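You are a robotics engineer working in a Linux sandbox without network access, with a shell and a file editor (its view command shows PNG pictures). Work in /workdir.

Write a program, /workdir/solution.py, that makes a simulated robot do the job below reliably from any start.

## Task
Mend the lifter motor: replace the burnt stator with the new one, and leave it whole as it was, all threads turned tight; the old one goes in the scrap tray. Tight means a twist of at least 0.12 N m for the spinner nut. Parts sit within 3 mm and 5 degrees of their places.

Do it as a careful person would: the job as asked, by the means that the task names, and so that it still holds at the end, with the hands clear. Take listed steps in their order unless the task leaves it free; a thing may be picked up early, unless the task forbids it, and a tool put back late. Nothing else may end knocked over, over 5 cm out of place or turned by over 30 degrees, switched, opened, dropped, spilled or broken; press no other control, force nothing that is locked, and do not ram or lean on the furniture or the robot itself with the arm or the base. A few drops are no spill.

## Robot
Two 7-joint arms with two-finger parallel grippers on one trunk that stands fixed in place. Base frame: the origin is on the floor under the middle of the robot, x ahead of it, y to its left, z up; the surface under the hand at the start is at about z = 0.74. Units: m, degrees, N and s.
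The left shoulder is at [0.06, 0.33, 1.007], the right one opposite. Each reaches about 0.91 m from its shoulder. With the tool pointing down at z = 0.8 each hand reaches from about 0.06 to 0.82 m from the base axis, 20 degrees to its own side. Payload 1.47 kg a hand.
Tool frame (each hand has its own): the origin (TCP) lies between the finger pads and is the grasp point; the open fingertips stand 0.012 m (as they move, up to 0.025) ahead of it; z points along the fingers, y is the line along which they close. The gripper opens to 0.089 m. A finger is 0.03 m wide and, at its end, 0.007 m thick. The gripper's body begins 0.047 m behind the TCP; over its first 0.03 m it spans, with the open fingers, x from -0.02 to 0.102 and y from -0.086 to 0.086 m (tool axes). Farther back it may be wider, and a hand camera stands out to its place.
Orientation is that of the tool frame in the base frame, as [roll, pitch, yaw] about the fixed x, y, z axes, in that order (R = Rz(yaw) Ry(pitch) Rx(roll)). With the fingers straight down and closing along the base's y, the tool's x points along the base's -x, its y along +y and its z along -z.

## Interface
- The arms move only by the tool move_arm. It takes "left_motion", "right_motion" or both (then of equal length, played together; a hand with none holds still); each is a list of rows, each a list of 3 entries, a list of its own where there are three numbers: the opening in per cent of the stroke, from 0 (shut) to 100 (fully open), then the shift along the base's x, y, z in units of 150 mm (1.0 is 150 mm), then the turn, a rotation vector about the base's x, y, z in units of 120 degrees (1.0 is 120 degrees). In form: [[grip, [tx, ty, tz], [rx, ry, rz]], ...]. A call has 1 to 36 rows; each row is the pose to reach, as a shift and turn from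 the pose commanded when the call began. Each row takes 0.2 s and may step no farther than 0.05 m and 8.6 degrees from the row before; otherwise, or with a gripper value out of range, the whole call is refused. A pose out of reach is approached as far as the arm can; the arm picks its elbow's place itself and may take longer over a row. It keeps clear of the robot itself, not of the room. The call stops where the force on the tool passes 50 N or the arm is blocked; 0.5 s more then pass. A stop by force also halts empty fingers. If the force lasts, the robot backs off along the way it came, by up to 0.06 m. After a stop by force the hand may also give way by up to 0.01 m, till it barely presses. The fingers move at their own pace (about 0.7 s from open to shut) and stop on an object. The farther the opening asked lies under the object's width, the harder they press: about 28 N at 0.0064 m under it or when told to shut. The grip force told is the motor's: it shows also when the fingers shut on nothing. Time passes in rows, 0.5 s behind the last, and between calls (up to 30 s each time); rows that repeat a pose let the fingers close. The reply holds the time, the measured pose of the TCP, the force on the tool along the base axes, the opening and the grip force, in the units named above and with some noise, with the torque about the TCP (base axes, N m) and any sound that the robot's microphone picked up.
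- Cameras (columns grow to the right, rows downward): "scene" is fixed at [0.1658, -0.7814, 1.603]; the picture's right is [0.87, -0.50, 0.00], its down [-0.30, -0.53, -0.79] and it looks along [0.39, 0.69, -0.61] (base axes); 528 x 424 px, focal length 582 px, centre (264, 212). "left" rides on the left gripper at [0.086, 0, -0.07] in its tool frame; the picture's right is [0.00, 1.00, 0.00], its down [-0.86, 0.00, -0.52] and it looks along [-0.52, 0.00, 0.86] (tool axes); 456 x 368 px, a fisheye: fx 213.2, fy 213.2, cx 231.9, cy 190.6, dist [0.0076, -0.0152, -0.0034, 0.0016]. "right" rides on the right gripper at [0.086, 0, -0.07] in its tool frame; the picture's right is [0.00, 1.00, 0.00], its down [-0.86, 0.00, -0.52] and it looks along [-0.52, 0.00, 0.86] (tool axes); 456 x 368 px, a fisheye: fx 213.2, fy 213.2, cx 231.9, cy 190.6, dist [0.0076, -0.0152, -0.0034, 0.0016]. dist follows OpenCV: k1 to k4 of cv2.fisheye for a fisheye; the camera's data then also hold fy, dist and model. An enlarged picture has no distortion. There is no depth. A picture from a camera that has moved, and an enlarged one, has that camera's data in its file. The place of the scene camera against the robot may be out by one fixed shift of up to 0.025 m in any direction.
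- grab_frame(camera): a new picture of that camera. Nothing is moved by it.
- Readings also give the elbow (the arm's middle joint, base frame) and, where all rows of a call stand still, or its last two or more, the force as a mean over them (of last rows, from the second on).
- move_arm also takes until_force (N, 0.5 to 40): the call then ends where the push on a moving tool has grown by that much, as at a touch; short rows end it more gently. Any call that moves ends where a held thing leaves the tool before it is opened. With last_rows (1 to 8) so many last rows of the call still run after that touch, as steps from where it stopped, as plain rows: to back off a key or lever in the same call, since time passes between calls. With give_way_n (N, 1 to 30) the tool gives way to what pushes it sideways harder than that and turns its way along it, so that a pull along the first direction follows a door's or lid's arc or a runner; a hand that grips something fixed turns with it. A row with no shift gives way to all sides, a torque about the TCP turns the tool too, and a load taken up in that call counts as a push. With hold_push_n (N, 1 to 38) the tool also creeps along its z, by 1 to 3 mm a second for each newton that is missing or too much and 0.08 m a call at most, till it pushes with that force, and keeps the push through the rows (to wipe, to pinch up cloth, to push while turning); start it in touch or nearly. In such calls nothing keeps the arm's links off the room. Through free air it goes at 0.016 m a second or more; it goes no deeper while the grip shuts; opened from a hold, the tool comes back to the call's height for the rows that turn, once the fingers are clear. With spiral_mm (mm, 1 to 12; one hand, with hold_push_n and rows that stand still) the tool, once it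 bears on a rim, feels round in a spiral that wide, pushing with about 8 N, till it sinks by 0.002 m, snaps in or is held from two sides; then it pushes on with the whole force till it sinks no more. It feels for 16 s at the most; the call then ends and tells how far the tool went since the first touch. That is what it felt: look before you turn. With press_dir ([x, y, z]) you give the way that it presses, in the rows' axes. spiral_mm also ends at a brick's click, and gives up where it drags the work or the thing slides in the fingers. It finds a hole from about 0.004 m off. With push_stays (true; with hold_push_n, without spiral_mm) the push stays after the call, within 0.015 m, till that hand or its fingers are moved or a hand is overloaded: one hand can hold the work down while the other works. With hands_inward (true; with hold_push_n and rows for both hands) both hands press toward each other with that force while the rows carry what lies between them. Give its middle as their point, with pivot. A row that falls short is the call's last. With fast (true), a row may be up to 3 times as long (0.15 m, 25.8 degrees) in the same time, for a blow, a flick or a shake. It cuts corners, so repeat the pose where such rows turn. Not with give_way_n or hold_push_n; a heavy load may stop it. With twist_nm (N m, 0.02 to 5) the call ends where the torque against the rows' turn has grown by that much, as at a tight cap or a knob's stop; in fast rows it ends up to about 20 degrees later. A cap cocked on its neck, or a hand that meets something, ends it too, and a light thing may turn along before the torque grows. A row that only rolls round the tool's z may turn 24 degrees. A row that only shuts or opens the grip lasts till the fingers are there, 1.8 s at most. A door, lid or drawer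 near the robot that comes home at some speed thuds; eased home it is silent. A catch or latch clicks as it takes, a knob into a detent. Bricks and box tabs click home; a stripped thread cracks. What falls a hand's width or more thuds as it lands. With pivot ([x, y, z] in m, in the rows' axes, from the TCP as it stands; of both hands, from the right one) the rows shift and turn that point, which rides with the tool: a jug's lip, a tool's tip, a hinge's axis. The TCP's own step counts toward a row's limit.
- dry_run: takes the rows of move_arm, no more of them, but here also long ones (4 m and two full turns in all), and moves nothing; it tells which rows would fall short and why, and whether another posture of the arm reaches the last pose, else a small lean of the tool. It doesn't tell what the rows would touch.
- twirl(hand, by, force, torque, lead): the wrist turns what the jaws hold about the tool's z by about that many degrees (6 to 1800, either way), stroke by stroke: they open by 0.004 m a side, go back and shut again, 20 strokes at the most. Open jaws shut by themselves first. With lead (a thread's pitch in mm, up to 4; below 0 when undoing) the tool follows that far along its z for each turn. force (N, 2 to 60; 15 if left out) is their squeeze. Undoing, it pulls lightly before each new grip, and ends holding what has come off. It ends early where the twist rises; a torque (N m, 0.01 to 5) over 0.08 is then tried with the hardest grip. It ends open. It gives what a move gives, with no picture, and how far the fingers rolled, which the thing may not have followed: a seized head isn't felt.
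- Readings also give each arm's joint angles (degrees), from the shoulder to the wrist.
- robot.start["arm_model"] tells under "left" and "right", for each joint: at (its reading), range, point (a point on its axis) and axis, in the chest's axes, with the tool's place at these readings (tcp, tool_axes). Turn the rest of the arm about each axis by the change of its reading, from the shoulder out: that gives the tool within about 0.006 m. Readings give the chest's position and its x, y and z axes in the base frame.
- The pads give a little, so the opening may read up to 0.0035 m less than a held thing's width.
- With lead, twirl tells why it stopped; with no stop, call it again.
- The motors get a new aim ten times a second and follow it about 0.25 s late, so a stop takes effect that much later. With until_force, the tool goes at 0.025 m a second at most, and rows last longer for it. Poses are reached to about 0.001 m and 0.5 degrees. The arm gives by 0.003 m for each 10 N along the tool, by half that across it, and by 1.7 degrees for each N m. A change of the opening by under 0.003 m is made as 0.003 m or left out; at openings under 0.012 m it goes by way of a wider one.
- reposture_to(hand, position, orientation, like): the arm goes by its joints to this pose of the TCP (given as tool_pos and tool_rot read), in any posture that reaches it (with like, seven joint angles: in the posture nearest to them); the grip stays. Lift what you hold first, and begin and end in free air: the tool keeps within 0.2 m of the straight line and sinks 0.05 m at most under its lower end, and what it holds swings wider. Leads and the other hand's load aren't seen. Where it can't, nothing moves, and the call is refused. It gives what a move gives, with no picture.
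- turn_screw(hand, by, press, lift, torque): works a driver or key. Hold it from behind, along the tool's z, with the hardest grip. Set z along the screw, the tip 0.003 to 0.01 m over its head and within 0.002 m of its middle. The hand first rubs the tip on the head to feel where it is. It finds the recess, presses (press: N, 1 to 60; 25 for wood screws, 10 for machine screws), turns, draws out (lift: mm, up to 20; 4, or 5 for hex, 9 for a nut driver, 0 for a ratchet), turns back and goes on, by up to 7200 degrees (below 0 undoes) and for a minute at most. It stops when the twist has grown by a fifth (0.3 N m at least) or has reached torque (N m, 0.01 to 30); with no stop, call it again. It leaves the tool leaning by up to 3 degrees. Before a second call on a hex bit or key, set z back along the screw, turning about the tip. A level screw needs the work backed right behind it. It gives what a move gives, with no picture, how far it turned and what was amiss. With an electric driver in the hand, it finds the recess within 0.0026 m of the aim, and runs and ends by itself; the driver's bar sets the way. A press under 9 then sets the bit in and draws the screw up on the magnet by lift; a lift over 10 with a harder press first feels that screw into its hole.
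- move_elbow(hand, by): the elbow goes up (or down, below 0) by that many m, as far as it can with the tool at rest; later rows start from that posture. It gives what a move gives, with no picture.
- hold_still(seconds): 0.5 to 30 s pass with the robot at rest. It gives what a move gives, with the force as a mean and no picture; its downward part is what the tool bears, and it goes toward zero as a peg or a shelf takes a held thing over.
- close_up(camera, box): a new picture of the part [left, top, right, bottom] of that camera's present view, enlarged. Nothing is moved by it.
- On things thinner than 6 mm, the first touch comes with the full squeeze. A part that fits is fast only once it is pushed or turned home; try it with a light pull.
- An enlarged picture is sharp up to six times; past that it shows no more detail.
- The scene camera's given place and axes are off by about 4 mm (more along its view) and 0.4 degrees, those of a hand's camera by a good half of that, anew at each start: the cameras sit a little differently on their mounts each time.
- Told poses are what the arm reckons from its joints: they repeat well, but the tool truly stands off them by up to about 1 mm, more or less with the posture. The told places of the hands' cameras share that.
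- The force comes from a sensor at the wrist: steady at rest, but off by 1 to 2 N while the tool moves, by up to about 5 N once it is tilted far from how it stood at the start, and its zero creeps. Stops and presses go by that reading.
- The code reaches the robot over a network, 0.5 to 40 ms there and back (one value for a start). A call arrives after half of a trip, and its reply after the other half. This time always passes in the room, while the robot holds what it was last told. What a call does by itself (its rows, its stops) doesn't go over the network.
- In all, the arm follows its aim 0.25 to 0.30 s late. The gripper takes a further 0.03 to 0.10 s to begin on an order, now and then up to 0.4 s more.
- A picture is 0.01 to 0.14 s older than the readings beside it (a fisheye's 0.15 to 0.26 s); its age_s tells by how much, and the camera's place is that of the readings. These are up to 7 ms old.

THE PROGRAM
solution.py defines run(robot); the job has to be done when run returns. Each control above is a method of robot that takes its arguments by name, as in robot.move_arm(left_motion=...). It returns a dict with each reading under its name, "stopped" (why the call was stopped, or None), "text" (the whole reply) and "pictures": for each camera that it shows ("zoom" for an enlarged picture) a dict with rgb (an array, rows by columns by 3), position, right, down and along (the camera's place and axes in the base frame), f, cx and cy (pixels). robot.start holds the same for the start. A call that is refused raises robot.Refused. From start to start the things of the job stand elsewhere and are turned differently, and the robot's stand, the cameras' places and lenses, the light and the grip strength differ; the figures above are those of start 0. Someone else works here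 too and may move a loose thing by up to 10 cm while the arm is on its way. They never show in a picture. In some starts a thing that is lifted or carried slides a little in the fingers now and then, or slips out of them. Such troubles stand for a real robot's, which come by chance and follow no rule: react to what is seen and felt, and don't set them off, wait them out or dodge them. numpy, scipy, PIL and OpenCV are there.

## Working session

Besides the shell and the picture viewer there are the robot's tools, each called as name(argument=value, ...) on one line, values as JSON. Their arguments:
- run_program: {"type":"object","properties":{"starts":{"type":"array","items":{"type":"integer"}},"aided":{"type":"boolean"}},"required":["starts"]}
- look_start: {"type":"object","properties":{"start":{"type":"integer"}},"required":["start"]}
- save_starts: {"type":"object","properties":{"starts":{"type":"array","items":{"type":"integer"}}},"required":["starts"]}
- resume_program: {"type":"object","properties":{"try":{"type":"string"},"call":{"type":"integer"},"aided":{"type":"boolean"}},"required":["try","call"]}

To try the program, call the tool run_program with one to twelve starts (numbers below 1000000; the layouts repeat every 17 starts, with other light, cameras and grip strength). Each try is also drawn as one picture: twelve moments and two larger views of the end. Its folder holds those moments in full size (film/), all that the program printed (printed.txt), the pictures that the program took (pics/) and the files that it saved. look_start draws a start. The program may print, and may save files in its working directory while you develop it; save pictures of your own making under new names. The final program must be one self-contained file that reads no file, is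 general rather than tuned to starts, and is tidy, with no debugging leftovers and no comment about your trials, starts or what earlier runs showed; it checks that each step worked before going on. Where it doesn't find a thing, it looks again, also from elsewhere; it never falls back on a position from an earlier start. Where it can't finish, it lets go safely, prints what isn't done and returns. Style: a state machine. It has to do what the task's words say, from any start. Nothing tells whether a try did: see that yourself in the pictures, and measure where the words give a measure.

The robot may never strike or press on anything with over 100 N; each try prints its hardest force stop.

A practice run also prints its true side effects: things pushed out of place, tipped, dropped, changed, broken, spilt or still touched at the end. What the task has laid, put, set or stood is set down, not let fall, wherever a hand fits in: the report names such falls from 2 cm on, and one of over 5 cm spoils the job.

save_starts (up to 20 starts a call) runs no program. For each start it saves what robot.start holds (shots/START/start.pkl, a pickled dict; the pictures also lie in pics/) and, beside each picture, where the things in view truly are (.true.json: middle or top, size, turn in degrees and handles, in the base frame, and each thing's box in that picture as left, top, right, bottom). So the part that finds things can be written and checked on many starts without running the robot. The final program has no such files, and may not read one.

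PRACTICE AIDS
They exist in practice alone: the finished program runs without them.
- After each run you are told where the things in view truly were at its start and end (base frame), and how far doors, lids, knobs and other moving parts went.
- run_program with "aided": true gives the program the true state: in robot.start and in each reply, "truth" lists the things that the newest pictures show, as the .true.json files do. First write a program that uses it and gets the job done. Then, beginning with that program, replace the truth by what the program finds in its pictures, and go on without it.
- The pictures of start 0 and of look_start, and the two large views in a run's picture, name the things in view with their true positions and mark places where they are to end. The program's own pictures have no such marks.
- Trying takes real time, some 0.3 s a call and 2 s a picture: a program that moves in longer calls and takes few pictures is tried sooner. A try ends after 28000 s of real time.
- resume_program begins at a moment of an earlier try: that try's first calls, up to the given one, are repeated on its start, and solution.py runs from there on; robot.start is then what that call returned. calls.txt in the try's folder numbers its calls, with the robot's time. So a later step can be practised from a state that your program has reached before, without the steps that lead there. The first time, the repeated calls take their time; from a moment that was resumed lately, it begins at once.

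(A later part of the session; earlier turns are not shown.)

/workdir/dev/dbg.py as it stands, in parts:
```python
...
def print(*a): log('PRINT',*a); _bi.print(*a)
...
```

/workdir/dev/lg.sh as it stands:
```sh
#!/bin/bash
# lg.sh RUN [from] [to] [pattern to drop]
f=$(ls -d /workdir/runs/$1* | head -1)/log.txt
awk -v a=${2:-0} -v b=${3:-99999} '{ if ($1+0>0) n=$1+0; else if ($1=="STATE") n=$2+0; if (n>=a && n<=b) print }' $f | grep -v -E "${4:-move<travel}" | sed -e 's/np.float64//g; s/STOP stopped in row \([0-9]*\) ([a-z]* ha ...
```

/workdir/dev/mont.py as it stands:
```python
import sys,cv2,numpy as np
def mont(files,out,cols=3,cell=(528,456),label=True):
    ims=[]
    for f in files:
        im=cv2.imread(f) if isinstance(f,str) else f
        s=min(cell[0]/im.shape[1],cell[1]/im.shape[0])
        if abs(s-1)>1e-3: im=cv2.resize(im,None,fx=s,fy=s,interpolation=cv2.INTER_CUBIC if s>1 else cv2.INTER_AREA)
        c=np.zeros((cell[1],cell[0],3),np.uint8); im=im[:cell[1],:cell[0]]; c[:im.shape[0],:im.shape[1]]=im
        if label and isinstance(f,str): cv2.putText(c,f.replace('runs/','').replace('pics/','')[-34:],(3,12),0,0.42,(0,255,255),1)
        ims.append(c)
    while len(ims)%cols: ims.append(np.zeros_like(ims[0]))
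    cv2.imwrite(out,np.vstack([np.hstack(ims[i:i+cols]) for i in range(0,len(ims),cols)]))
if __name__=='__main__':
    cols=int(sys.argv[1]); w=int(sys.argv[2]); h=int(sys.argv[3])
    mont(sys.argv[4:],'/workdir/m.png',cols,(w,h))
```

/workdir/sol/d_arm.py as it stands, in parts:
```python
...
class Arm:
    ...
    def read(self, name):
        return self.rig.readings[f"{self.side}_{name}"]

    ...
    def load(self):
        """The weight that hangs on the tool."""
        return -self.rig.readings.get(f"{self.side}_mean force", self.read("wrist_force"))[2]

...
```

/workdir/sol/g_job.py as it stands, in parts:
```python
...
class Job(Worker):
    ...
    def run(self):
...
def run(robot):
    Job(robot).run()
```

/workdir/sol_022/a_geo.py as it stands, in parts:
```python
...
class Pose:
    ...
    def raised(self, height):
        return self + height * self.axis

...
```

run_program(starts=[102,103,104,105,106,107], aided=true)

```text
start 102: the program ran to its end; ended at 1409 s after 824 calls; force stops 0; side effects: none; picture: runs/044_start102/film.png
truly, at the start (base frame, m): new stator middle [0.596, -0.175, 0.761], turned 148.0 degrees; lifter propeller middle [0.64, 0.03, 0.808], turned -90.0 degrees; propeller washer middle [0.64, 0.03, 0.816], turned -90.0 degrees; motor bell middle [0.64, 0.03, 0.804], turned -90.0 degrees; spinner nut middle [0.64, 0.03, 0.832], turned -90.0 degrees; scrap tray top [0.704, -0.086, 0.758], turned 122.0 degrees; scrap tray middle [0.704, -0.086, 0.766], turned 122.0 degrees; motor repair board middle [0.64, 0.03, 0.755], turned -90.0 degrees; motor boom middle [0.64, 0.096, 0.774], turned -90.0 degrees
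truly, at the end (base frame, m): new stator middle [0.641, 0.031, 0.785], turned 90.0 degrees; lifter propeller middle [0.58, -0.019, 0.759], turned -89.0 degrees; propeller washer middle [0.614, 0.085, 0.764], turned -92.0 degrees; motor bell middle [0.604, 0.15, 0.768], turned 98.0 degrees; spinner nut middle [0.575, 0.154, 0.764], turned -4.0 degrees; burnt stator middle [0.704, -0.086, 0.765], turned -87.0 degrees; scrap tray top [0.704, -0.086, 0.758], turned 122.0 degrees; orange crew t-shirt middle [0.399, -0.55, 0.77], its own corners (two of the hem, then the upper outer ends) [[0.321, -0.529, 0.742], [0.387, -0.579, 0.745], [0.386, -0.636, 0.741], [0.343, -0.461, 0.741]], the middle of its top edge [0.497, -0.575, 0.749], 18% lying open; motor boom middle [0.641, 0.096, 0.774], turned -90.0 degrees; video plug middle [0.453, 0.658, 0.746], turned 90.0 degrees; scrap tray middle [0.704, -0.086, 0.766], turned 122.0 degrees; motor repair board middle [0.64, 0.03, 0.755], turned -90.0 degrees
Setback while trying to unscrew the spinner nut: the spinner nut slipped out of the fingers.
Setback while trying to lift off the washer: the washer slipped out of the fingers.
Setback while trying to lay the burnt stator in the scrap tray: the right arm fell short of its goal.
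Setback while trying to fit the new stator: the right arm fell short of its goal.
Setback while trying to fit the bell: the bell slipped out of the fingers.
Setback while trying to find the bell: the bell is nowhere to be seen.
Setback while trying to find the bell: the bell is nowhere to be seen.
Setback while trying to find the bell: the bell is nowhere to be seen.
Setback while trying to find the bell: the bell is nowhere to be seen.
Setback while trying to find the bell: the bell is nowhere to be seen.
Setback while trying to find the bell: the bell is nowhere to be seen.
Setback while trying to find the bell: the bell is nowhere to be seen.
Not done: could not find the bell, nor do what follows.

start 103: the program ran to its end; ended at 499 s after 227 calls; force stops 0; side effects: none; picture: runs/044_start103/film.png
truly, at the start (base frame, m): new stator middle [0.708, 0.103, 0.761], turned 44.0 degrees; lifter propeller middle [0.74, 0.18, 0.808], turned -90.0 degrees; propeller washer middle [0.74, 0.18, 0.816], turned -90.0 degrees; motor bell middle [0.74, 0.18, 0.804], turned -90.0 degrees; spinner nut middle [0.74, 0.18, 0.832], turned -90.0 degrees; scrap tray top [0.751, -0.054, 0.754], turned -57.0 degrees; motor boom middle [0.74, 0.246, 0.774], turned -90.0 degrees
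truly, at the end (base frame, m): new stator middle [0.708, 0.103, 0.761], turned 44.0 degrees; lifter propeller middle [0.701, 0.23, 0.759], turned -86.0 degrees; propeller washer middle [0.792, 0.172, 0.757], turned -105.0 degrees; motor bell middle [0.651, 0.07, 0.777], turned -90.0 degrees; spinner nut middle [0.65, 0.131, 0.766], turned -74.0 degrees; burnt stator middle [0.703, 0.192, 0.767], turned -111.0 degrees; scrap tray top [0.751, -0.055, 0.754], turned -57.0 degrees; orange crew t-shirt middle [0.498, -0.4, 0.77], its own corners (two of the hem, then the upper outer ends) [[0.421, -0.379, 0.742], [0.487, -0.429, 0.745], [0.486, -0.486, 0.741], [0.443, -0.311, 0.741]], the middle of its top edge [0.597, -0.425, 0.749], 18% lying open; motor boom middle [0.74, 0.246, 0.774], turned -90.0 degrees; motor repair board middle [0.74, 0.18, 0.755], turned -90.0 degrees
Setback while trying to lift off the washer: the washer slipped out of the fingers.
Setback while trying to lay the burnt stator in the scrap tray: the burnt stator slipped out of the fingers.
Setback while trying to push the burnt stator into the open: no hand has room to push it.
Setback while trying to push the burnt stator into the open: no hand has room to push it.
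Setback while trying to push the burnt stator into the open: no hand has room to push it.
Setback while trying to push the burnt stator into the open: no hand has room to push it.
Setback while trying to push the burnt stator into the open: no hand has room to push it.
Setback while trying to push the burnt stator into the open: no hand has room to push it.
Setback while trying to push the burnt stator into the open: no hand has room to push it.
Setback while trying to push the burnt stator into the open: no hand has room to push it.
Not done: could not push the burnt stator into the open, nor do what follows.

start 104: the program ran to its end; ended at 659 s after 270 calls; force stops 0; side effects: none; picture: runs/044_start104/film.png
truly, at the start (base frame, m): new stator middle [0.689, -0.028, 0.761], turned -99.0 degrees; lifter propeller middle [0.69, 0.08, 0.808], turned -90.0 degrees; propeller washer middle [0.69, 0.08, 0.816], turned -90.0 degrees; motor bell middle [0.69, 0.08, 0.804], turned -90.0 degrees; spinner nut middle [0.69, 0.08, 0.832], turned -90.0 degrees; scrap tray top [0.784, 0.0, 0.758], turned -147.0 degrees; motor boom middle [0.69, 0.145, 0.774], turned -90.0 degrees; motor repair board middle [0.69, 0.08, 0.755], turned -90.0 degrees; scrap tray middle [0.784, 0.0, 0.766], turned -147.0 degrees; orange crew t-shirt middle [0.448, -0.5, 0.77], its own corners (two of the hem, then the upper outer ends) [[0.371, -0.479, 0.742], [0.437, -0.529, 0.745], [0.436, -0.586, 0.741], [0.393, -0.411, 0.741]], the middle of its top edge [0.547, -0.525, 0.749], 18% lying open
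truly, at the end (base frame, m): new stator middle [0.646, 0.132, 0.769], turned -73.0 degrees; lifter propeller middle [0.636, 0.127, 0.759], turned -73.0 degrees; propeller washer middle [0.6, -0.05, 0.757], turned -103.0 degrees; motor bell middle [0.6, 0.249, 0.777], turned -75.0 degrees; spinner nut middle [0.61, 0.009, 0.766], turned 11.0 degrees; burnt stator middle [0.784, -0.001, 0.765], turned -132.0 degrees; scrap tray top [0.784, 0.0, 0.758], turned -147.0 degrees; orange crew t-shirt middle [0.448, -0.5, 0.77], its own corners (two of the hem, then the upper outer ends) [[0.371, -0.479, 0.742], [0.437, -0.529, 0.745], [0.436, -0.586, 0.741], [0.393, -0.411, 0.741]], the middle of its top edge [0.547, -0.525, 0.749], 18% lying open; motor boom middle [0.691, 0.145, 0.774], turned -90.0 degrees; motor repair board middle [0.69, 0.08, 0.755], turned -90.0 degrees; video plug middle [0.504, 0.708, 0.746], turned 90.0 degrees
Setback while trying to lay the burnt stator in the scrap tray: the burnt stator slipped out of the fingers.
Setback while trying to fit the new stator: the new stator slipped out of the fingers.
Setback while trying to stand the new stator up: the fingers did not get hold of the new stator.
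Setback while trying to stand the new stator up: the new stator lies otherwise than it seemed.
Setback while trying to stand the new stator up: the new stator lies otherwise than it seemed.
Setback while trying to stand the new stator up: the new stator lies otherwise than it seemed.
Setback while trying to stand the new stator up: the fingers did not get hold of the new stator.
Setback while trying to stand the new stator up: the new stator lies otherwise than it seemed.
Setback while trying to stand the new stator up: the new stator lies otherwise than it seemed.
Setback while trying to stand the new stator up: the new stator lies otherwise than it seemed.
Not done: could not stand the new stator up, nor do what follows.

start 105: the program ran to its end; ended at 647 s after 250 calls; force stops 0; side effects: none; picture: runs/044_start105/film.png
truly, at the start (base frame, m): new stator middle [0.682, -0.035, 0.761], turned -144.0 degrees; lifter propeller middle [0.69, 0.08, 0.808], turned -90.0 degrees; propeller washer middle [0.69, 0.08, 0.816], turned -90.0 degrees; motor bell middle [0.69, 0.08, 0.804], turned -90.0 degrees; spinner nut middle [0.69, 0.08, 0.832], turned -90.0 degrees; scrap tray top [0.773, -0.114, 0.758], turned 12.0 degrees; motor boom middle [0.69, 0.145, 0.774], turned -90.0 degrees; motor repair board middle [0.69, 0.08, 0.755], turned -90.0 degrees; scrap tray middle [0.773, -0.114, 0.766], turned 12.0 degrees
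truly, at the end (base frame, m): new stator middle [0.682, -0.035, 0.761], turned -144.0 degrees; lifter propeller middle [0.648, 0.131, 0.76], turned -90.0 degrees; propeller washer middle [0.612, -0.051, 0.757], turned -98.0 degrees; motor bell middle [0.599, 0.25, 0.777], turned -74.0 degrees; spinner nut middle [0.61, 0.009, 0.766], turned 54.0 degrees; burnt stator middle [0.664, 0.162, 0.766], turned -106.0 degrees; scrap tray top [0.773, -0.114, 0.758], turned 12.0 degrees; orange crew t-shirt middle [0.448, -0.5, 0.77], its own corners (two of the hem, then the upper outer ends) [[0.371, -0.479, 0.742], [0.437, -0.529, 0.745], [0.436, -0.586, 0.741], [0.393, -0.411, 0.741]], the middle of its top edge [0.547, -0.525, 0.749], 18% lying open; motor boom middle [0.691, 0.146, 0.774], turned -90.0 degrees; motor repair board middle [0.69, 0.08, 0.755], turned -90.0 degrees; video plug middle [0.504, 0.708, 0.746], turned 90.0 degrees
Setback while trying to lay the burnt stator in the scrap tray: the burnt stator slipped out of the fingers.
Setback while trying to push the burnt stator into the open: no hand has room to push it.
Setback while trying to push the burnt stator into the open: no hand has room to push it.
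Setback while trying to push the burnt stator into the open: no hand has room to push it.
Setback while trying to push the burnt stator into the open: no hand has room to push it.
Setback while trying to push the burnt stator into the open: no hand has room to push it.
Setback while trying to push the burnt stator into the open: no hand has room to push it.
Setback while trying to push the burnt stator into the open: no hand has room to push it.
Setback while trying to push the burnt stator into the open: no hand has room to push it.
Not done: could not push the burnt stator into the open, nor do what follows.

start 106: the program ran to its end; ended at 1647 s after 955 calls; force stops 0; side effects: none; picture: runs/044_start106/film.png
truly, at the start (base frame, m): new stator middle [0.72, -0.189, 0.756], turned 40.0 degrees; lifter propeller middle [0.64, 0.03, 0.808], turned -90.0 degrees; propeller washer middle [0.64, 0.03, 0.816], turned -90.0 degrees; motor bell middle [0.64, 0.03, 0.804], turned -90.0 degrees; spinner nut middle [0.64, 0.03, 0.832], turned -90.0 degrees; scrap tray top [0.735, -0.081, 0.758], turned -5.0 degrees; motor boom middle [0.64, 0.096, 0.774], turned -90.0 degrees; motor repair board middle [0.64, 0.03, 0.755], turned -90.0 degrees; scrap tray middle [0.735, -0.081, 0.766], turned -5.0 degrees
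truly, at the end (base frame, m): new stator middle [0.679, 0.054, 0.771], turned 125.0 degrees; lifter propeller middle [0.6, -0.07, 0.759], turned -87.0 degrees; propeller washer middle [0.571, 0.38, 0.75], turned 75.0 degrees; motor bell middle [0.55, 0.181, 0.777], turned -75.0 degrees; spinner nut middle [0.569, -0.02, 0.766], turned -134.0 degrees; burnt stator middle [0.736, -0.08, 0.765], turned -20.0 degrees; scrap tray top [0.735, -0.081, 0.758], turned -5.0 degrees; orange crew t-shirt middle [0.399, -0.55, 0.77], its own corners (two of the hem, then the upper outer ends) [[0.321, -0.529, 0.742], [0.387, -0.579, 0.745], [0.386, -0.636, 0.741], [0.343, -0.461, 0.741]], the middle of its top edge [0.497, -0.575, 0.749], 18% lying open; motor boom middle [0.64, 0.096, 0.774], turned -90.0 degrees; video plug middle [0.453, 0.658, 0.746], turned 90.0 degrees; motor repair board middle [0.64, 0.03, 0.755], turned -90.0 degrees; scrap tray middle [0.735, -0.081, 0.766], turned -5.0 degrees
Setback while trying to lift off the washer: the washer slipped out of the fingers.
Setback while trying to lay the burnt stator in the scrap tray: the burnt stator slipped out of the fingers.
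Setback while trying to fit the new stator: the new stator slipped out of the fingers.
Setback while trying to find the new stator: the new stator is nowhere to be seen.
Setback while trying to find the new stator: the new stator is nowhere to be seen.
Setback while trying to find the new stator: the new stator is nowhere to be seen.
Setback while trying to find the new stator: the new stator is nowhere to be seen.
Setback while trying to find the new stator: the new stator is nowhere to be seen.
Setback while trying to find the new stator: the new stator is nowhere to be seen.
Setback while trying to find the new stator: the new stator is nowhere to be seen.
Setback while trying to find the new stator: the new stator is nowhere to be seen.
Not done: could not find the new stator, nor do what follows.

start 107: the program ran to its end; ended at 2203 s after 1255 calls; force stops 0; side effects: none; picture: runs/044_start107/film.png
truly, at the start (base frame, m): new stator middle [0.776, 0.071, 0.761], turned 101.0 degrees; lifter propeller middle [0.69, 0.08, 0.808], turned -90.0 degrees; propeller washer middle [0.69, 0.08, 0.816], turned -90.0 degrees; motor bell middle [0.69, 0.08, 0.804], turned -90.0 degrees; spinner nut middle [0.69, 0.08, 0.832], turned -90.0 degrees; scrap tray top [0.727, -0.155, 0.753], turned -16.0 degrees; scrap tray middle [0.727, -0.157, 0.761], turned -16.0 degrees; motor repair board middle [0.69, 0.08, 0.755], turned -90.0 degrees; motor boom middle [0.69, 0.145, 0.774], turned -90.0 degrees; orange crew t-shirt middle [0.448, -0.5, 0.77], its own corners (two of the hem, then the upper outer ends) [[0.371, -0.479, 0.742], [0.437, -0.529, 0.745], [0.436, -0.586, 0.741], [0.393, -0.411, 0.741]], the middle of its top edge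 [0.547, -0.525, 0.749], 18% lying open
truly, at the end (base frame, m): new stator middle [0.587, -0.043, 0.771], turned -60.0 degrees; lifter propeller middle [0.641, -0.031, 0.759], turned -89.0 degrees; propeller washer middle [0.781, 0.125, 0.757], turned -30.0 degrees; motor bell middle [0.601, 0.23, 0.777], turned -75.0 degrees; spinner nut middle [0.611, 0.01, 0.766], turned -53.0 degrees; burnt stator middle [0.728, -0.156, 0.76], turned -107.0 degrees; scrap tray top [0.727, -0.156, 0.753], turned -15.0 degrees; orange crew t-shirt middle [0.448, -0.5, 0.77], its own corners (two of the hem, then the upper outer ends) [[0.371, -0.479, 0.742], [0.437, -0.529, 0.745], [0.436, -0.586, 0.741], [0.393, -0.411, 0.741]], the middle of its top edge [0.547, -0.525, 0.749], 18% lying open; motor boom middle [0.69, 0.145, 0.774], turned -90.0 degrees; scrap tray middle [0.727, -0.158, 0.761], turned -15.0 degrees; video plug middle [0.504, 0.708, 0.746], turned 90.0 degrees; motor repair board middle [0.69, 0.08, 0.755], turned -90.0 degrees
Setback while trying to lift off the washer: the washer slipped out of the fingers.
Setback while trying to lay the burnt stator in the scrap tray: the right arm fell short of its goal.
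Setback while trying to lay the burnt stator in the scrap tray: the burnt stator is no longer where it was.
Setback while trying to fit the new stator: the new stator slipped out of the fingers.
Setback while trying to find the new stator: the new stator is nowhere to be seen.
Setback while trying to find the new stator: the new stator is nowhere to be seen.
Setback while trying to find the new stator: the new stator is nowhere to be seen.
Setback while trying to stand the new stator up: the new stator is no longer where it was.
Setback while trying to find the new stator: the new stator is nowhere to be seen.
Setback while trying to find the new stator: the new stator is nowhere to be seen.
Setback while trying to find the new stator: the new stator is nowhere to be seen.
Setback while trying to find the new stator: the new stator is nowhere to be seen.
Setback while trying to stand the new stator up: the new stator is no longer where it was.
Setback while trying to find the new stator: the new stator is nowhere to be seen.
Setback while trying to stand the new stator up: the new stator is no longer where it was.
Not done: could not find the new stator, nor do what follows.
```

```bash
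cd /workdir && for r in 102 107; do grep -B5 -A3 "fell short" runs/044_start$r/log.txt | cut -c1-170 | grep -v "FIT"; echo; done
```

```text
  135 grip<grasp<take R 4 [0.6406, 0.0304, 0.8053] [-179.9, 0.0, 29.8] J7 -7.0 E1.13 F [0.42, 0.16, 0.06] g 0.0348   
  136 feel<lift<lift R 6 [0.6402, 0.0308, 0.8131] [180.0, 0.0, 29.8] J7 -6.9 E1.13 F [0.6, 0.0, -0.33] g 0.0348 {'until_force': 8}  
  137 move<lift<lift R 7 [0.6408, 0.0311, 0.8433] [-179.9, 0.0, 29.8] J7 -6.3 E1.14 F [0.54, 0.0, -0.5] g 0.0348   
  138 move<travel<travel R 6 [0.6419, 0.0929, 0.8428] [179.9, 0.0, 29.8] J7 3.0 E1.04 F [0.5, 0.0, -0.2] g 0.0348   
  139 move<travel<travel R 4 [0.6413, 0.0946, 0.8431] [179.8, -0.1, 29.8] J7 3.2 E1.04 F [0.5, 0.0, -0.2] g 0.0348   
PRINT Setback while trying to lay the burnt stator in the scrap tray: the right arm fell short of its goal.
  140 move<relax<relax R 7 [0.6398, 0.0935, 0.8531] [179.9, -0.2, 29.8] J7 4.3 E1.06 F [0.3, 0.3, -0.5] g 0.0348   
  141 move<relax<relax R 7 [0.6392, 0.0924, 0.878] [-179.8, -0.6, 29.8] J7 4.9 E1.06 F [0.6, 0.1, -0.2] g 0.0348   
  142 relax<relax<recover R 0 [0.48, -0.3595, 1.0004] [-179.6, -14.9, 0.0] J7 22.7 E1.26 F [0.4, -0.3, -0.9] g 0.0348 {'position': [0.480132, -0.35967384, 1.0], 'orientat
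--
  178 feel<reach<take R 16 [0.596, -0.1746, 0.781] [179.7, -0.2, 28.4] J7 -35.8 E1.20 F [0.33, 0.36, -0.11] g 0.0448 {'until_force': 4}  
  179 grip<grasp<take R 4 [0.5961, -0.1747, 0.7812] [179.7, -0.2, 27.9] J7 -35.4 E1.20 F [0.37, 0.17, 0.02] g 0.0348   
  180 move<lift<lift R 5 [0.5967, -0.1754, 0.8431] [179.7, -0.2, 27.9] J7 -32.6 E1.23 F [0.14, 0.53, -0.33] g 0.0348   
  181 move<travel<travel R 11 [0.6344, 0.1026, 0.8423] [179.9, 0.0, 28.1] J7 3.3 E1.04 F [0.3, 0.7, -0.5] g 0.0348   
  182 move<travel<travel R 4 [0.6349, 0.1034, 0.8432] [179.8, -0.2, 28.1] J7 3.0 E1.04 F [0.5, 0.4, -0.5] g 0.0348   
PRINT Setback while trying to fit the new stator: the right arm fell short of its goal.
  183 move<relax<relax R 7 [0.6328, 0.1019, 0.8617] [179.9, -0.2, 28.0] J7 3.4 E1.05 F [0.3, 0.5, -0.6] g 0.0348   
  184 move<relax<relax R 7 [0.6311, 0.1006, 0.8855] [179.8, -0.7, 28.1] J7 3.3 E1.06 F [0.5, 0.5, -0.6] g 0.0348   
185 REFUSED reposture_to was refused: it found no way there; nothing moved

  129 grip<grasp<take R 4 [0.6885, 0.0784, 0.8075] [179.9, -15.3, 30.5] J7 2.4 E1.12 F [-0.41, 0.27, -0.65] g 0.0347   
  130 feel<lift<lift R 6 [0.6883, 0.0782, 0.8151] [179.9, -15.3, 30.5] J7 2.4 E1.13 F [-0.35, 0.41, -1.47] g 0.0347 {'until_force': 8}  
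  131 move<lift<lift R 7 [0.6887, 0.0786, 0.8425] [179.9, -15.3, 30.5] J7 2.4 E1.14 F [-0.28, 0.29, -1.48] g 0.0347   
  132 move<travel<travel R 6 [0.6753, 0.1561, 0.8427] [179.8, -15.4, 30.5] J7 8.7 E1.04 F [0.1, 0.3, -1.2] g 0.0347   
  133 move<travel<travel R 4 [0.674, 0.1572, 0.8417] [179.9, -15.3, 30.5] J7 8.8 E1.05 F [-0.2, 0.5, -1.6] g 0.0347   
PRINT Setback while trying to lay the burnt stator in the scrap tray: the right arm fell short of its goal.
  134 move<recover<_EXPERIMENT R 4 [0.6743, 0.1569, 0.8427] [179.9, -15.3, 30.5] J7 8.8 E1.05 F [-0.22, 0.27, -1.43] g 0.0347   
  135 move<relax<relax R 7 [0.6727, 0.1557, 0.8726] [-180.0, -15.6, 30.5] J7 8.7 E1.06 F [-0.5, 0.1, -1.4] g 0.0347   
  136 move<relax<relax R 7 [0.6714, 0.1552, 0.8835] [-180.0, -15.6, 30.5] J7 8.7 E1.06 F [-0.2, 0.4, -1.2] g 0.0347   
```

```bash
cd /workdir && cat > dev/last.py <<'EOF'
import sys,glob,subprocess
fs=[]
for r in sys.argv[2:]:
    fs+=sorted(glob.glob('/workdir/runs/%s/fit_*.jpg'%r),key=lambda f:int(f.split('_')[-1][:-4]))[-int(sys.argv[1]):]
subprocess.run(['python','/workdir/dev/mont.py','4','380','380']+fs)
EOF
python dev/last.py 2 044_start10{2,3,4,5,6,7}; for r in 102 106 107; do grep "FIT <genexpr>" runs/044_start$r/log.txt | tail -12 | cut -c1-170; echo; done
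```

```text
  787 FIT <genexpr> bell 0.38 [0.6064 0.1428 0.777 ] tilt 93.1 yaw 29.0 moved [ -4.8 -13.7  -2. ] err [ 16.  -25.7   7.7] true tilt 122 yaw 98.0
  787 FIT <genexpr> bell 0.46 [0.6033 0.1477 0.7852] tilt 119.1 yaw 21.1 moved [-8.  -5.4 -3.9] err [ 10.2 -19.2   6. ] true tilt 122 yaw 98.0
  801 FIT <genexpr> bell 0.24 [0.6097 0.1384 0.7564] tilt 0.7 yaw 27.8 moved [-0.2 -3.8  2.5] err [  5.6 -11.4  11.4] true tilt 122 yaw 98.0
  801 FIT <genexpr> bell 0.27 [0.6108 0.1413 0.7596] tilt 17.1 yaw 22.1 moved [ 0.9 -8.1  4.5] err [  6.9 -15.5  13.5] true tilt 122 yaw 98.0
  801 FIT <genexpr> bell 0.27 [0.6059 0.1397 0.7586] tilt 35.9 yaw 43.5 moved [ -4.  -16.    0.3] err [ 15.3 -12.1   9.2] true tilt 122 yaw 98.0
  801 FIT <genexpr> bell 0.38 [0.6079 0.144  0.7758] tilt 89.7 yaw 27.6 moved [ -2.  -21.1  -3.2] err [ 12.7 -27.2   7.9] true tilt 122 yaw 98.0
  801 FIT <genexpr> bell 0.38 [0.6049 0.15   0.7816] tilt 115.8 yaw 31.9 moved [ -5.  -11.7  -7.5] err [  9.4 -18.8   3.6] true tilt 122 yaw 98.0
  817 FIT <genexpr> bell 0.28 [0.6087 0.1394 0.7503] tilt 2.1 yaw 50.0 moved [-2.7  5.1 -3.6] err [  4.  -10.1   5.3] true tilt 122 yaw 98.0
  817 FIT <genexpr> bell 0.27 [0.6074 0.1385 0.7554] tilt 19.2 yaw 49.1 moved [-4.  -2.9  0.4] err [10.3 -8.5  9.1] true tilt 122 yaw 98.0
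  817 FIT <genexpr> bell 0.26 [0.6063 0.1415 0.7578] tilt 37.1 yaw 36.0 moved [-5.1 -6.4 -0.5] err [ 16.  -10.5   8.1] true tilt 122 yaw 98.0
  817 FIT <genexpr> bell 0.38 [0.6102 0.1377 0.7762] tilt 95.6 yaw 37.5 moved [ -1.2 -19.6  -2.7] err [-3.6  8.3  5.9] true tilt 122 yaw 98.0
  817 FIT <genexpr> bell 0.45 [0.6029 0.1476 0.7844] tilt 119.2 yaw -0.3 moved [-8.5 -6.2 -4.7] err [  9.5 -19.4   5.2] true tilt 122 yaw 98.0

  933 FIT <genexpr> new stator 0.16 [ 0.5941 -0.1674  0.7492] tilt 3.1 yaw 98.1 moved [ -9.5 -10.3  -3.9] err [ -84.8 -221.1  -14.8] true tilt 90 yaw 125.0
  933 FIT <genexpr> new stator 0.18 [ 0.5891 -0.164   0.7531] tilt 28.4 yaw 97.1 moved [-14.5  -9.   -0.3] err [ -86.8 -219.3  -11.7] true tilt 90 yaw 125.0
  933 FIT <genexpr> new stator 0.21 [ 0.5885 -0.1647  0.7522] tilt 33.4 yaw 96.9 moved [-15.1 -11.6  -2.2] err [ -86.8 -219.8  -12.9] true tilt 90 yaw 125.0
  933 FIT <genexpr> new stator 0.58 [ 0.5898 -0.1667  0.7605] tilt 84.9 yaw 98.6 moved [-13.8 -16.5   0.4] err [ -89.2 -227.6   -9.9] true tilt 90 yaw 125.0
  936 FIT <genexpr> new stator 0.20 [0.6462 0.0223 0.7524] tilt 10.7 yaw -180.0 moved [ 5.9  5.1 -0.7] err [-31.6 -32.3 -11.7] true tilt 90 yaw 125.0
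  936 FIT <genexpr> new stator 0.26 [0.652  0.0215 0.7515] tilt 17.1 yaw -179.9 moved [11.6  2.1 -2. ] err [-28.9 -31.6 -12.8] true tilt 90 yaw 125.0
  936 FIT <genexpr> new stator 0.26 [0.6498 0.0416 0.7475] tilt 47.7 yaw 178.6 moved [ 9.4 20.3 -6.9] err [-32.9 -16.  -18.7] true tilt 90 yaw 125.0
  936 FIT <genexpr> new stator 0.36 [0.6347 0.0218 0.7604] tilt 89.4 yaw -176.2 moved [-5.6 -2.4  0.3] err [-37.3 -32.9 -10.5] true tilt 90 yaw 125.0
  951 FIT <genexpr> new stator 0.20 [ 0.7064 -0.0988  0.757 ] tilt 15.2 yaw 104.0 moved [17.1 -0.2  3.9] err [  25.9 -153.9   -7.2] true tilt 90 yaw 125.0
  951 FIT <genexpr> new stator 0.23 [ 0.7079 -0.0986  0.752 ] tilt 18.5 yaw 104.7 moved [18.6 -2.1 -1.4] err [  26.8 -151.9  -12.3] true tilt 90 yaw 125.0
  951 FIT <genexpr> new stator 0.25 [ 0.7064 -0.0943  0.7572] tilt 35.1 yaw 104.1 moved [17.   0.2  2.8] err [  27.4 -152.4   -8.1] true tilt 90 yaw 125.0
  951 FIT <genexpr> new stator 0.51 [ 0.7086 -0.0999  0.7598] tilt 97.5 yaw 103.6 moved [19.2 -8.3 -0.3] err [  29.5 -160.8  -12.1] true tilt 90 yaw 125.0

  1245 FIT <genexpr> new stator 0.18 [0.625  0.017  0.7518] tilt 1.4 yaw 156.0 moved [-7.7 18.2 -1.2] err [ 38.2  59.9 -12.2] true tilt 90 yaw -60.0
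  1245 FIT <genexpr> new stator 0.18 [0.6249 0.0147 0.7526] tilt 10.6 yaw 156.4 moved [-7.8 13.7 -0.7] err [ 38.1  58.9 -11.5] true tilt 90 yaw -60.0
  1245 FIT <genexpr> new stator 0.20 [0.6318 0.0129 0.7577] tilt 28.9 yaw 156.7 moved [-1.  10.   3.4] err [41.7 57.4 -7.2] true tilt 90 yaw -60.0
  1245 FIT <genexpr> new stator 0.55 [ 0.6337 -0.0139  0.7625] tilt 88.4 yaw 155.2 moved [  1.  -19.7   2.6] err [53.6 27.7 -8.3] true tilt 90 yaw -60.0
  1248 FIT <genexpr> new stator 0.19 [0.7    0.0709 0.7518] tilt 2.2 yaw 158.2 moved [ 9.4  2.3 -1.2] err [113.1 113.7 -12.3] true tilt 90 yaw -60.0
  1248 FIT <genexpr> new stator 0.24 [0.703  0.0706 0.7535] tilt 21.3 yaw 158.3 moved [12.4 -0.2  0.2] err [113.8 114.8 -11. ] true tilt 90 yaw -60.0
  1248 FIT <genexpr> new stator 0.24 [0.6915 0.0909 0.7511] tilt 42.6 yaw 157.5 moved [ 0.9 18.1 -3.2] err [104.2 129.1 -14.8] true tilt 90 yaw -60.0
  1248 FIT <genexpr> new stator 0.47 [0.7009 0.0706 0.7613] tilt 91.6 yaw 155.3 moved [10.3 -5.   1.4] err [107.  112.7  -9.9] true tilt 90 yaw -60.0
  1251 FIT <genexpr> new stator 0.21 [ 0.5876 -0.0409  0.7475] tilt 4.3 yaw 113.2 moved [ 0.5 -2.8 -5.4] err [  1.    1.8 -16.5] true tilt 90 yaw -60.0
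  1251 FIT <genexpr> new stator 0.22 [ 0.5796 -0.0426  0.755 ] tilt 28.9 yaw 113.8 moved [-7.5 -6.7  1.8] err [-4.   0.2 -9.8] true tilt 90 yaw -60.0
  1251 FIT <genexpr> new stator 0.21 [ 0.5794 -0.0461  0.7549] tilt 38.9 yaw 113.4 moved [ -7.7 -12.1   0.6] err [ -3.8  -0.9 -10.6] true tilt 90 yaw -60.0
  1251 FIT <genexpr> new stator 0.86 [ 0.5815 -0.0469  0.7656] tilt 91.5 yaw 113.0 moved [ -5.6 -15.7   5.6] err [ 0.6 -0.4 -5.6] true tilt 90 yaw -60.0
```

View /workdir/m.png

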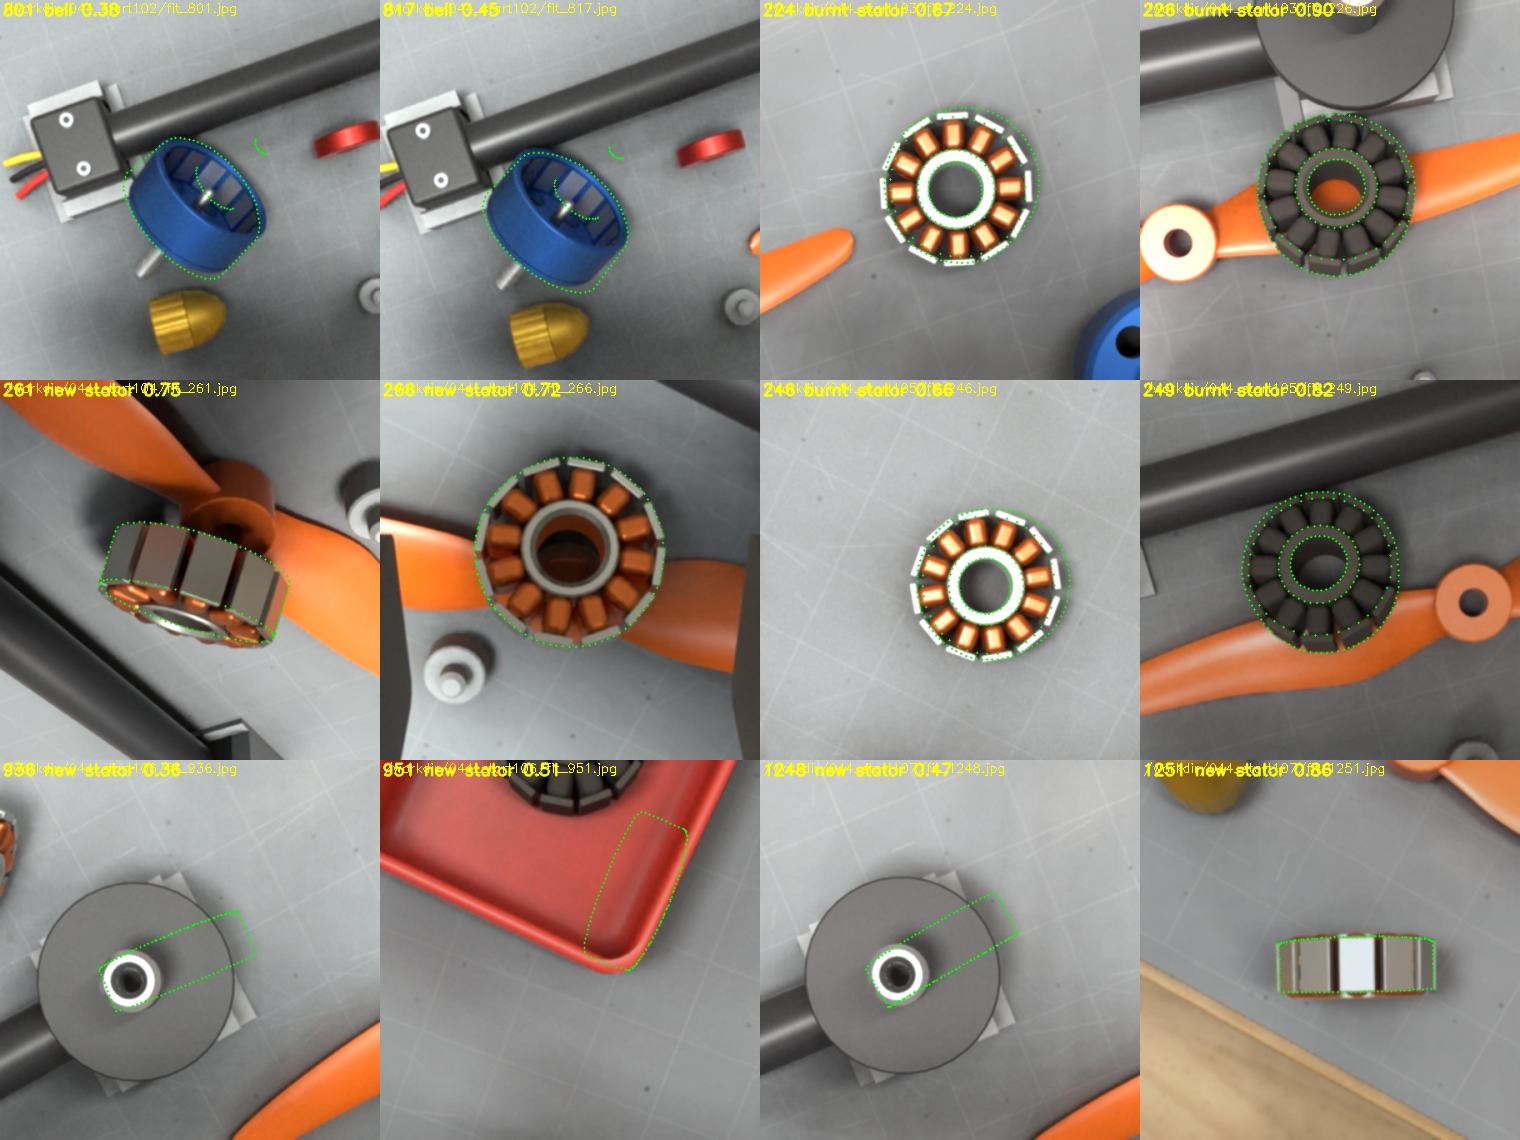

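```bash
cd /workdir && W=170 dev/lg.sh 044_start104 175 245 'move<travel<(hover|travel)|FIT <gen|state' | head -60
```

```text
 175 grip<drop<travel R 4 [0.6779, 0.1291, 0.8444] [-179.8, -15.1, 22.1] J7 17.0 E1.10 F [0.51, 0.06, -0.76] g 0.0387 
 176 grip<drop<travel R 4 [0.6779, 0.1291, 0.8444] [-179.8, -15.1, 22.1] J7 17.0 E1.10 F [0.55, 0.08, -0.7] g 0.0 
PRINT Setback while trying to fit the new stator: the new stator slipped out of the fingers.
 181 SEAT new stator False not 0.16 rise 9.8 yaw 119.7 true [0.753, 0.784]
 186 BEVEL new stator 0.53 tt 151
 201 BEVEL new stator 0.97 tt 151
 FOUND new stator [0.6507 0.1325 0.774 ] tilt 150 0.36/0.36/0.44/0.84* was None err [ 0.5 -0.9 -1.1] tt 151
 RIGHTING new stator (1051, 'right', 'head', 75, 'lean', 40, 'to tilt', 90)
STATE 201 RIGHT new stator t 506.2
 RIGHTING new stator (1051, 'right', 'head', 75, 'lean', 40, 'to tilt', 90)
 205 move<reach<take R 4 [0.6441, 0.1225, 0.8438] [179.6, -40.1, 75.4] J7 -81.4 E1.18 F [0.61, -0.25, -0.64] g 0.0447 
 206 feel<reach<take R 27 [0.644, 0.1222, 0.7846] [179.6, -40.1, 75.4] J7 -86.9 E1.15 F [0.62, -0.19, -0.7] g 0.0447 {'uf': 4} 
 207 grip<grasp<take R 4 [0.6442, 0.122, 0.7849] [179.5, -40.1, 75.4] J7 -86.9 E1.15 F [0.61, -0.46, -0.61] g 0.0372 
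PRINT Setback while trying to stand the new stator up: the fingers did not get hold of the new stator.
 208 grip<recover<_EXPERIMENT R 4 [0.6442, 0.122, 0.7849] [179.5, -40.1, 75.4] J7 -86.9 E1.15 F [0.55, -0.29, -0.76] g 0.0467 
 209 move<recover<_EXPERIMENT R 5 [0.6442, 0.1219, 0.8442] [179.5, -40.1, 75.4] J7 -81.8 E1.18 F [0.35, -0.24, -0.45] g 0.0467 
 214 SEAT new stator False not 0.16 rise 12.7 yaw 119.7 true [0.753, 0.784]
 219 BEVEL new stator 0.95 tt 150
 FOUND new stator [0.65 0.1329 0.7742] tilt 150 0.34/0.34/0.40/0.85* was None err [-0.2 -0.6 -0.8] tt 150
 RIGHTING new stator (1048, 'right', 'head', 24, 'lean', 20, 'to tilt', 100)
STATE 219 RIGHT new stator t 542.8
 RIGHTING new stator (1048, 'right', 'head', 24, 'lean', 20, 'to tilt', 100)
PRINT Setback while trying to stand the new stator up: the new stator lies otherwise than it seemed.
 RIGHTING new stator (1068, 'left', 'head', -60, 'lean', 40, 'to tilt', 97)
STATE 225 RIGHT new stator t 557.3
 RIGHTING new stator (1068, 'left', 'head', -60, 'lean', 40, 'to tilt', 97)
PRINT Setback while trying to stand the new stator up: the new stator lies otherwise than it seemed.
 RIGHTING new stator (1088, 'right', 'head', 24, 'lean', 30, 'to tilt', 90)
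STATE 229 RIGHT new stator t 565.6
 RIGHTING new stator (1088, 'right', 'head', 24, 'lean', 30, 'to tilt', 90)
PRINT Setback while trying to stand the new stator up: the new stator lies otherwise than it seemed.
 RIGHTING new stator (1058, 'right', 'head', 90, 'lean', 50, 'to tilt', 87)
STATE 235 RIGHT new stator t 579.5
 RIGHTING new stator (1058, 'right', 'head', 90, 'lean', 50, 'to tilt', 87)
 239 move<reach<take R 5 [0.6433, 0.1246, 0.8439] [178.1, -46.2, 83.7] J7 -102.2 E1.17 F [0.33, -0.4, -0.74] g 0.044 
 240 feel<reach<take R 26 [0.645, 0.1243, 0.7883] [178.1, -46.2, 83.7] J7 -107.4 E1.14 F [0.29, -0.37, -0.75] g 0.044 {'uf': 4} 
 241 grip<grasp<take R 4 [0.645, 0.1243, 0.7886] [178.1, -46.2, 83.7] J7 -107.4 E1.14 F [-0.01, -0.36, -0.3] g 0.0372 
PRINT Setback while trying to stand the new stator up: the fingers did not get hold of the new stator.
 242 grip<recover<_EXPERIMENT R 4 [0.6451, 0.1243, 0.7887] [178.1, -46.2, 83.7] J7 -107.4 E1.14 F [0.15, -0.33, -0.63] g 0.0467 
 243 move<recover<_EXPERIMENT R 5 [0.6451, 0.124, 0.8437] [178.1, -46.2, 83.7] J7 -102.2 E1.17 F [0.14, -0.37, -0.6] g 0.0467 
```

```bash
cd /workdir && cat > dev/t_bell.py <<'EOF'
exec(open("/workdir/dev/t_base.py").read())
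S=[]
for run in ('044_start102','040_start304','042_start304','043_start304','041_start304'):
    for f in load(run):
        t=f['truth'].get('motor bell')
        if f['name']=='bell' and t and t['tilt']>45: S.append(f)
print(len(S)); pickle.dump([(f['run'],f['n'],f['by'],f['truth']['motor bell'],f['pic'],f['eye'],f['tool'],f['guess']) for f in S],open('dev/bell.pkl','wb'))
for f in S: print(f['run'][:3],f['n'],'%.2f'%f['sup'],f['truth']['motor bell']['tilt'],np.round((f['P'].raised(.023).pos-f['truth']['motor bell']['centre'])*1000),end=' | ')
pick=[S[0]]+[f for f in S if f['run'][:3]=='040'][2:7:2]
cv2.imwrite('m.png',np.hstack([np.vstack([cv2.resize(np.clip(f['view'].rgb[:,:,::-1],0,255).astype(np.uint8),(620,620)) for f in pick[k:k+2]]) for k in (0,2)]))
EOF
python dev/t_bell.py
```

```text
65
044 257 0.84 123 [-0.  0. -0.] | 044 273 0.80 123 [-0.  0.  0.] | 044 293 0.77 122 [-1.  0. -0.] | 044 309 0.81 122 [-1.  1. -1.] | 044 329 0.44 122 [ 10. -20.   1.] | 044 345 0.48 122 [ 10. -20.   3.] | 044 357 0.77 122 [-0.  0. -1.] | 044 373 0.49 122 [ 10. -20.   4.] | 044 395 0.39 122 [  8. -20.  12.] | 044 411 0.44 122 [ 10. -19.   6.] | 044 423 0.42 122 [ 10. -19.   7.] | 044 439 0.47 122 [ 11. -20.   4.] | 044 453 0.41 122 [  8. -20.  11.] | 044 469 0.46 122 [ 11. -18.   0.] | 044 481 0.42 122 [ 10. -18.   6.] | 044 497 0.46 122 [ 10. -19.   6.] | 044 511 0.43 122 [  8. -20.  11.] | 044 527 0.46 122 [ 11. -19.   8.] | 044 539 0.45 122 [ 10. -20.   4.] | 044 555 0.45 122 [ 10. -19.   7.] | 044 569 0.43 122 [ 10. -19.   5.] | 044 585 0.45 122 [ 10. -19.   5.] | 044 597 0.41 122 [  6. -20.  10.] | 044 613 0.45 122 [ 11. -19.   7.] | 044 627 0.40 122 [  7. -20.  13.] | 044 643 0.44 122 [ 10. -18.   7.] | 044 655 0.42 122 [ 11. -20.  -1.] | 044 671 0.46 122 [ 10. -19.   5.]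 | 044 685 0.45 122 [ 10. -19.   1.] | 044 701 0.45 122 [ 11. -19.   5.] | 044 713 0.42 122 [ 10. -19.   8.] | 044 729 0.42 122 [ 10. -19.   9.] | 044 743 0.42 122 [ 10. -19.   9.] | 044 759 0.45 122 [ 11. -18.   5.] | 044 771 0.42 122 [  8. -20.   9.] | 044 787 0.46 122 [ 10. -19.   6.] | 044 801 0.38 122 [  9. -19.   4.] | 044 817 0.45 122 [ 10. -19.   5.] | 040 208 0.78 99 [-2.  1. -2.] | 040 211 0.78 99 [-1.  1. -3.] | 040 226 0.44 122 [ 1.  1. -1.] | 040 235 0.86 122 [-0.  1. -1.] | 040 239 0.87 122 [-1.  1. -1.] | 040 243 0.74 122 [ 1. -0. -1.] | 040 246 0.69 122 [ 1.  0. -0.] | 040 277 0.48 123 [-2.  6.  7.] | 040 286 0.80 123 [ 0. -0. -1.] | 040 292 0.82 123 [ 0. -0. -0.] | 040 302 0.55 123 [-1. 27. 13.] | 040 312 0.85 123 [-0.  2. -1.] | 040 315 0.80 123 [-0. -0. -2.] | 040 329 0.69 123 [-1.  0. -3.] | 040 337 0.77 123 [-1. -1. -1.] | 040 340 0.76 123 [-1. -1. -1.] | 042 231 0.79 123 [-1.  1. -1.] | 042 235 0.77 123 [-1.  1. -1.] | 042 266 0.72 122 [-1.  1. -1.] | 042 274 0.71 122 [-2.  1. -1.] | 042 288 0.75 122 [-1.  1. -2.] | 042 305 0.77 123 [-1.  1. -1.] | 042 309 0.75 123 [-1.  1. -0.] | 042 315 0.76 123 [-1.  1. -0.] | 043 207 0.77 99 [-1.  0. -1.] | 041 224 0.82 123 [-1.  1. -1.] | 041 232 0.84 123 [-1.  1. -2.] | 
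```

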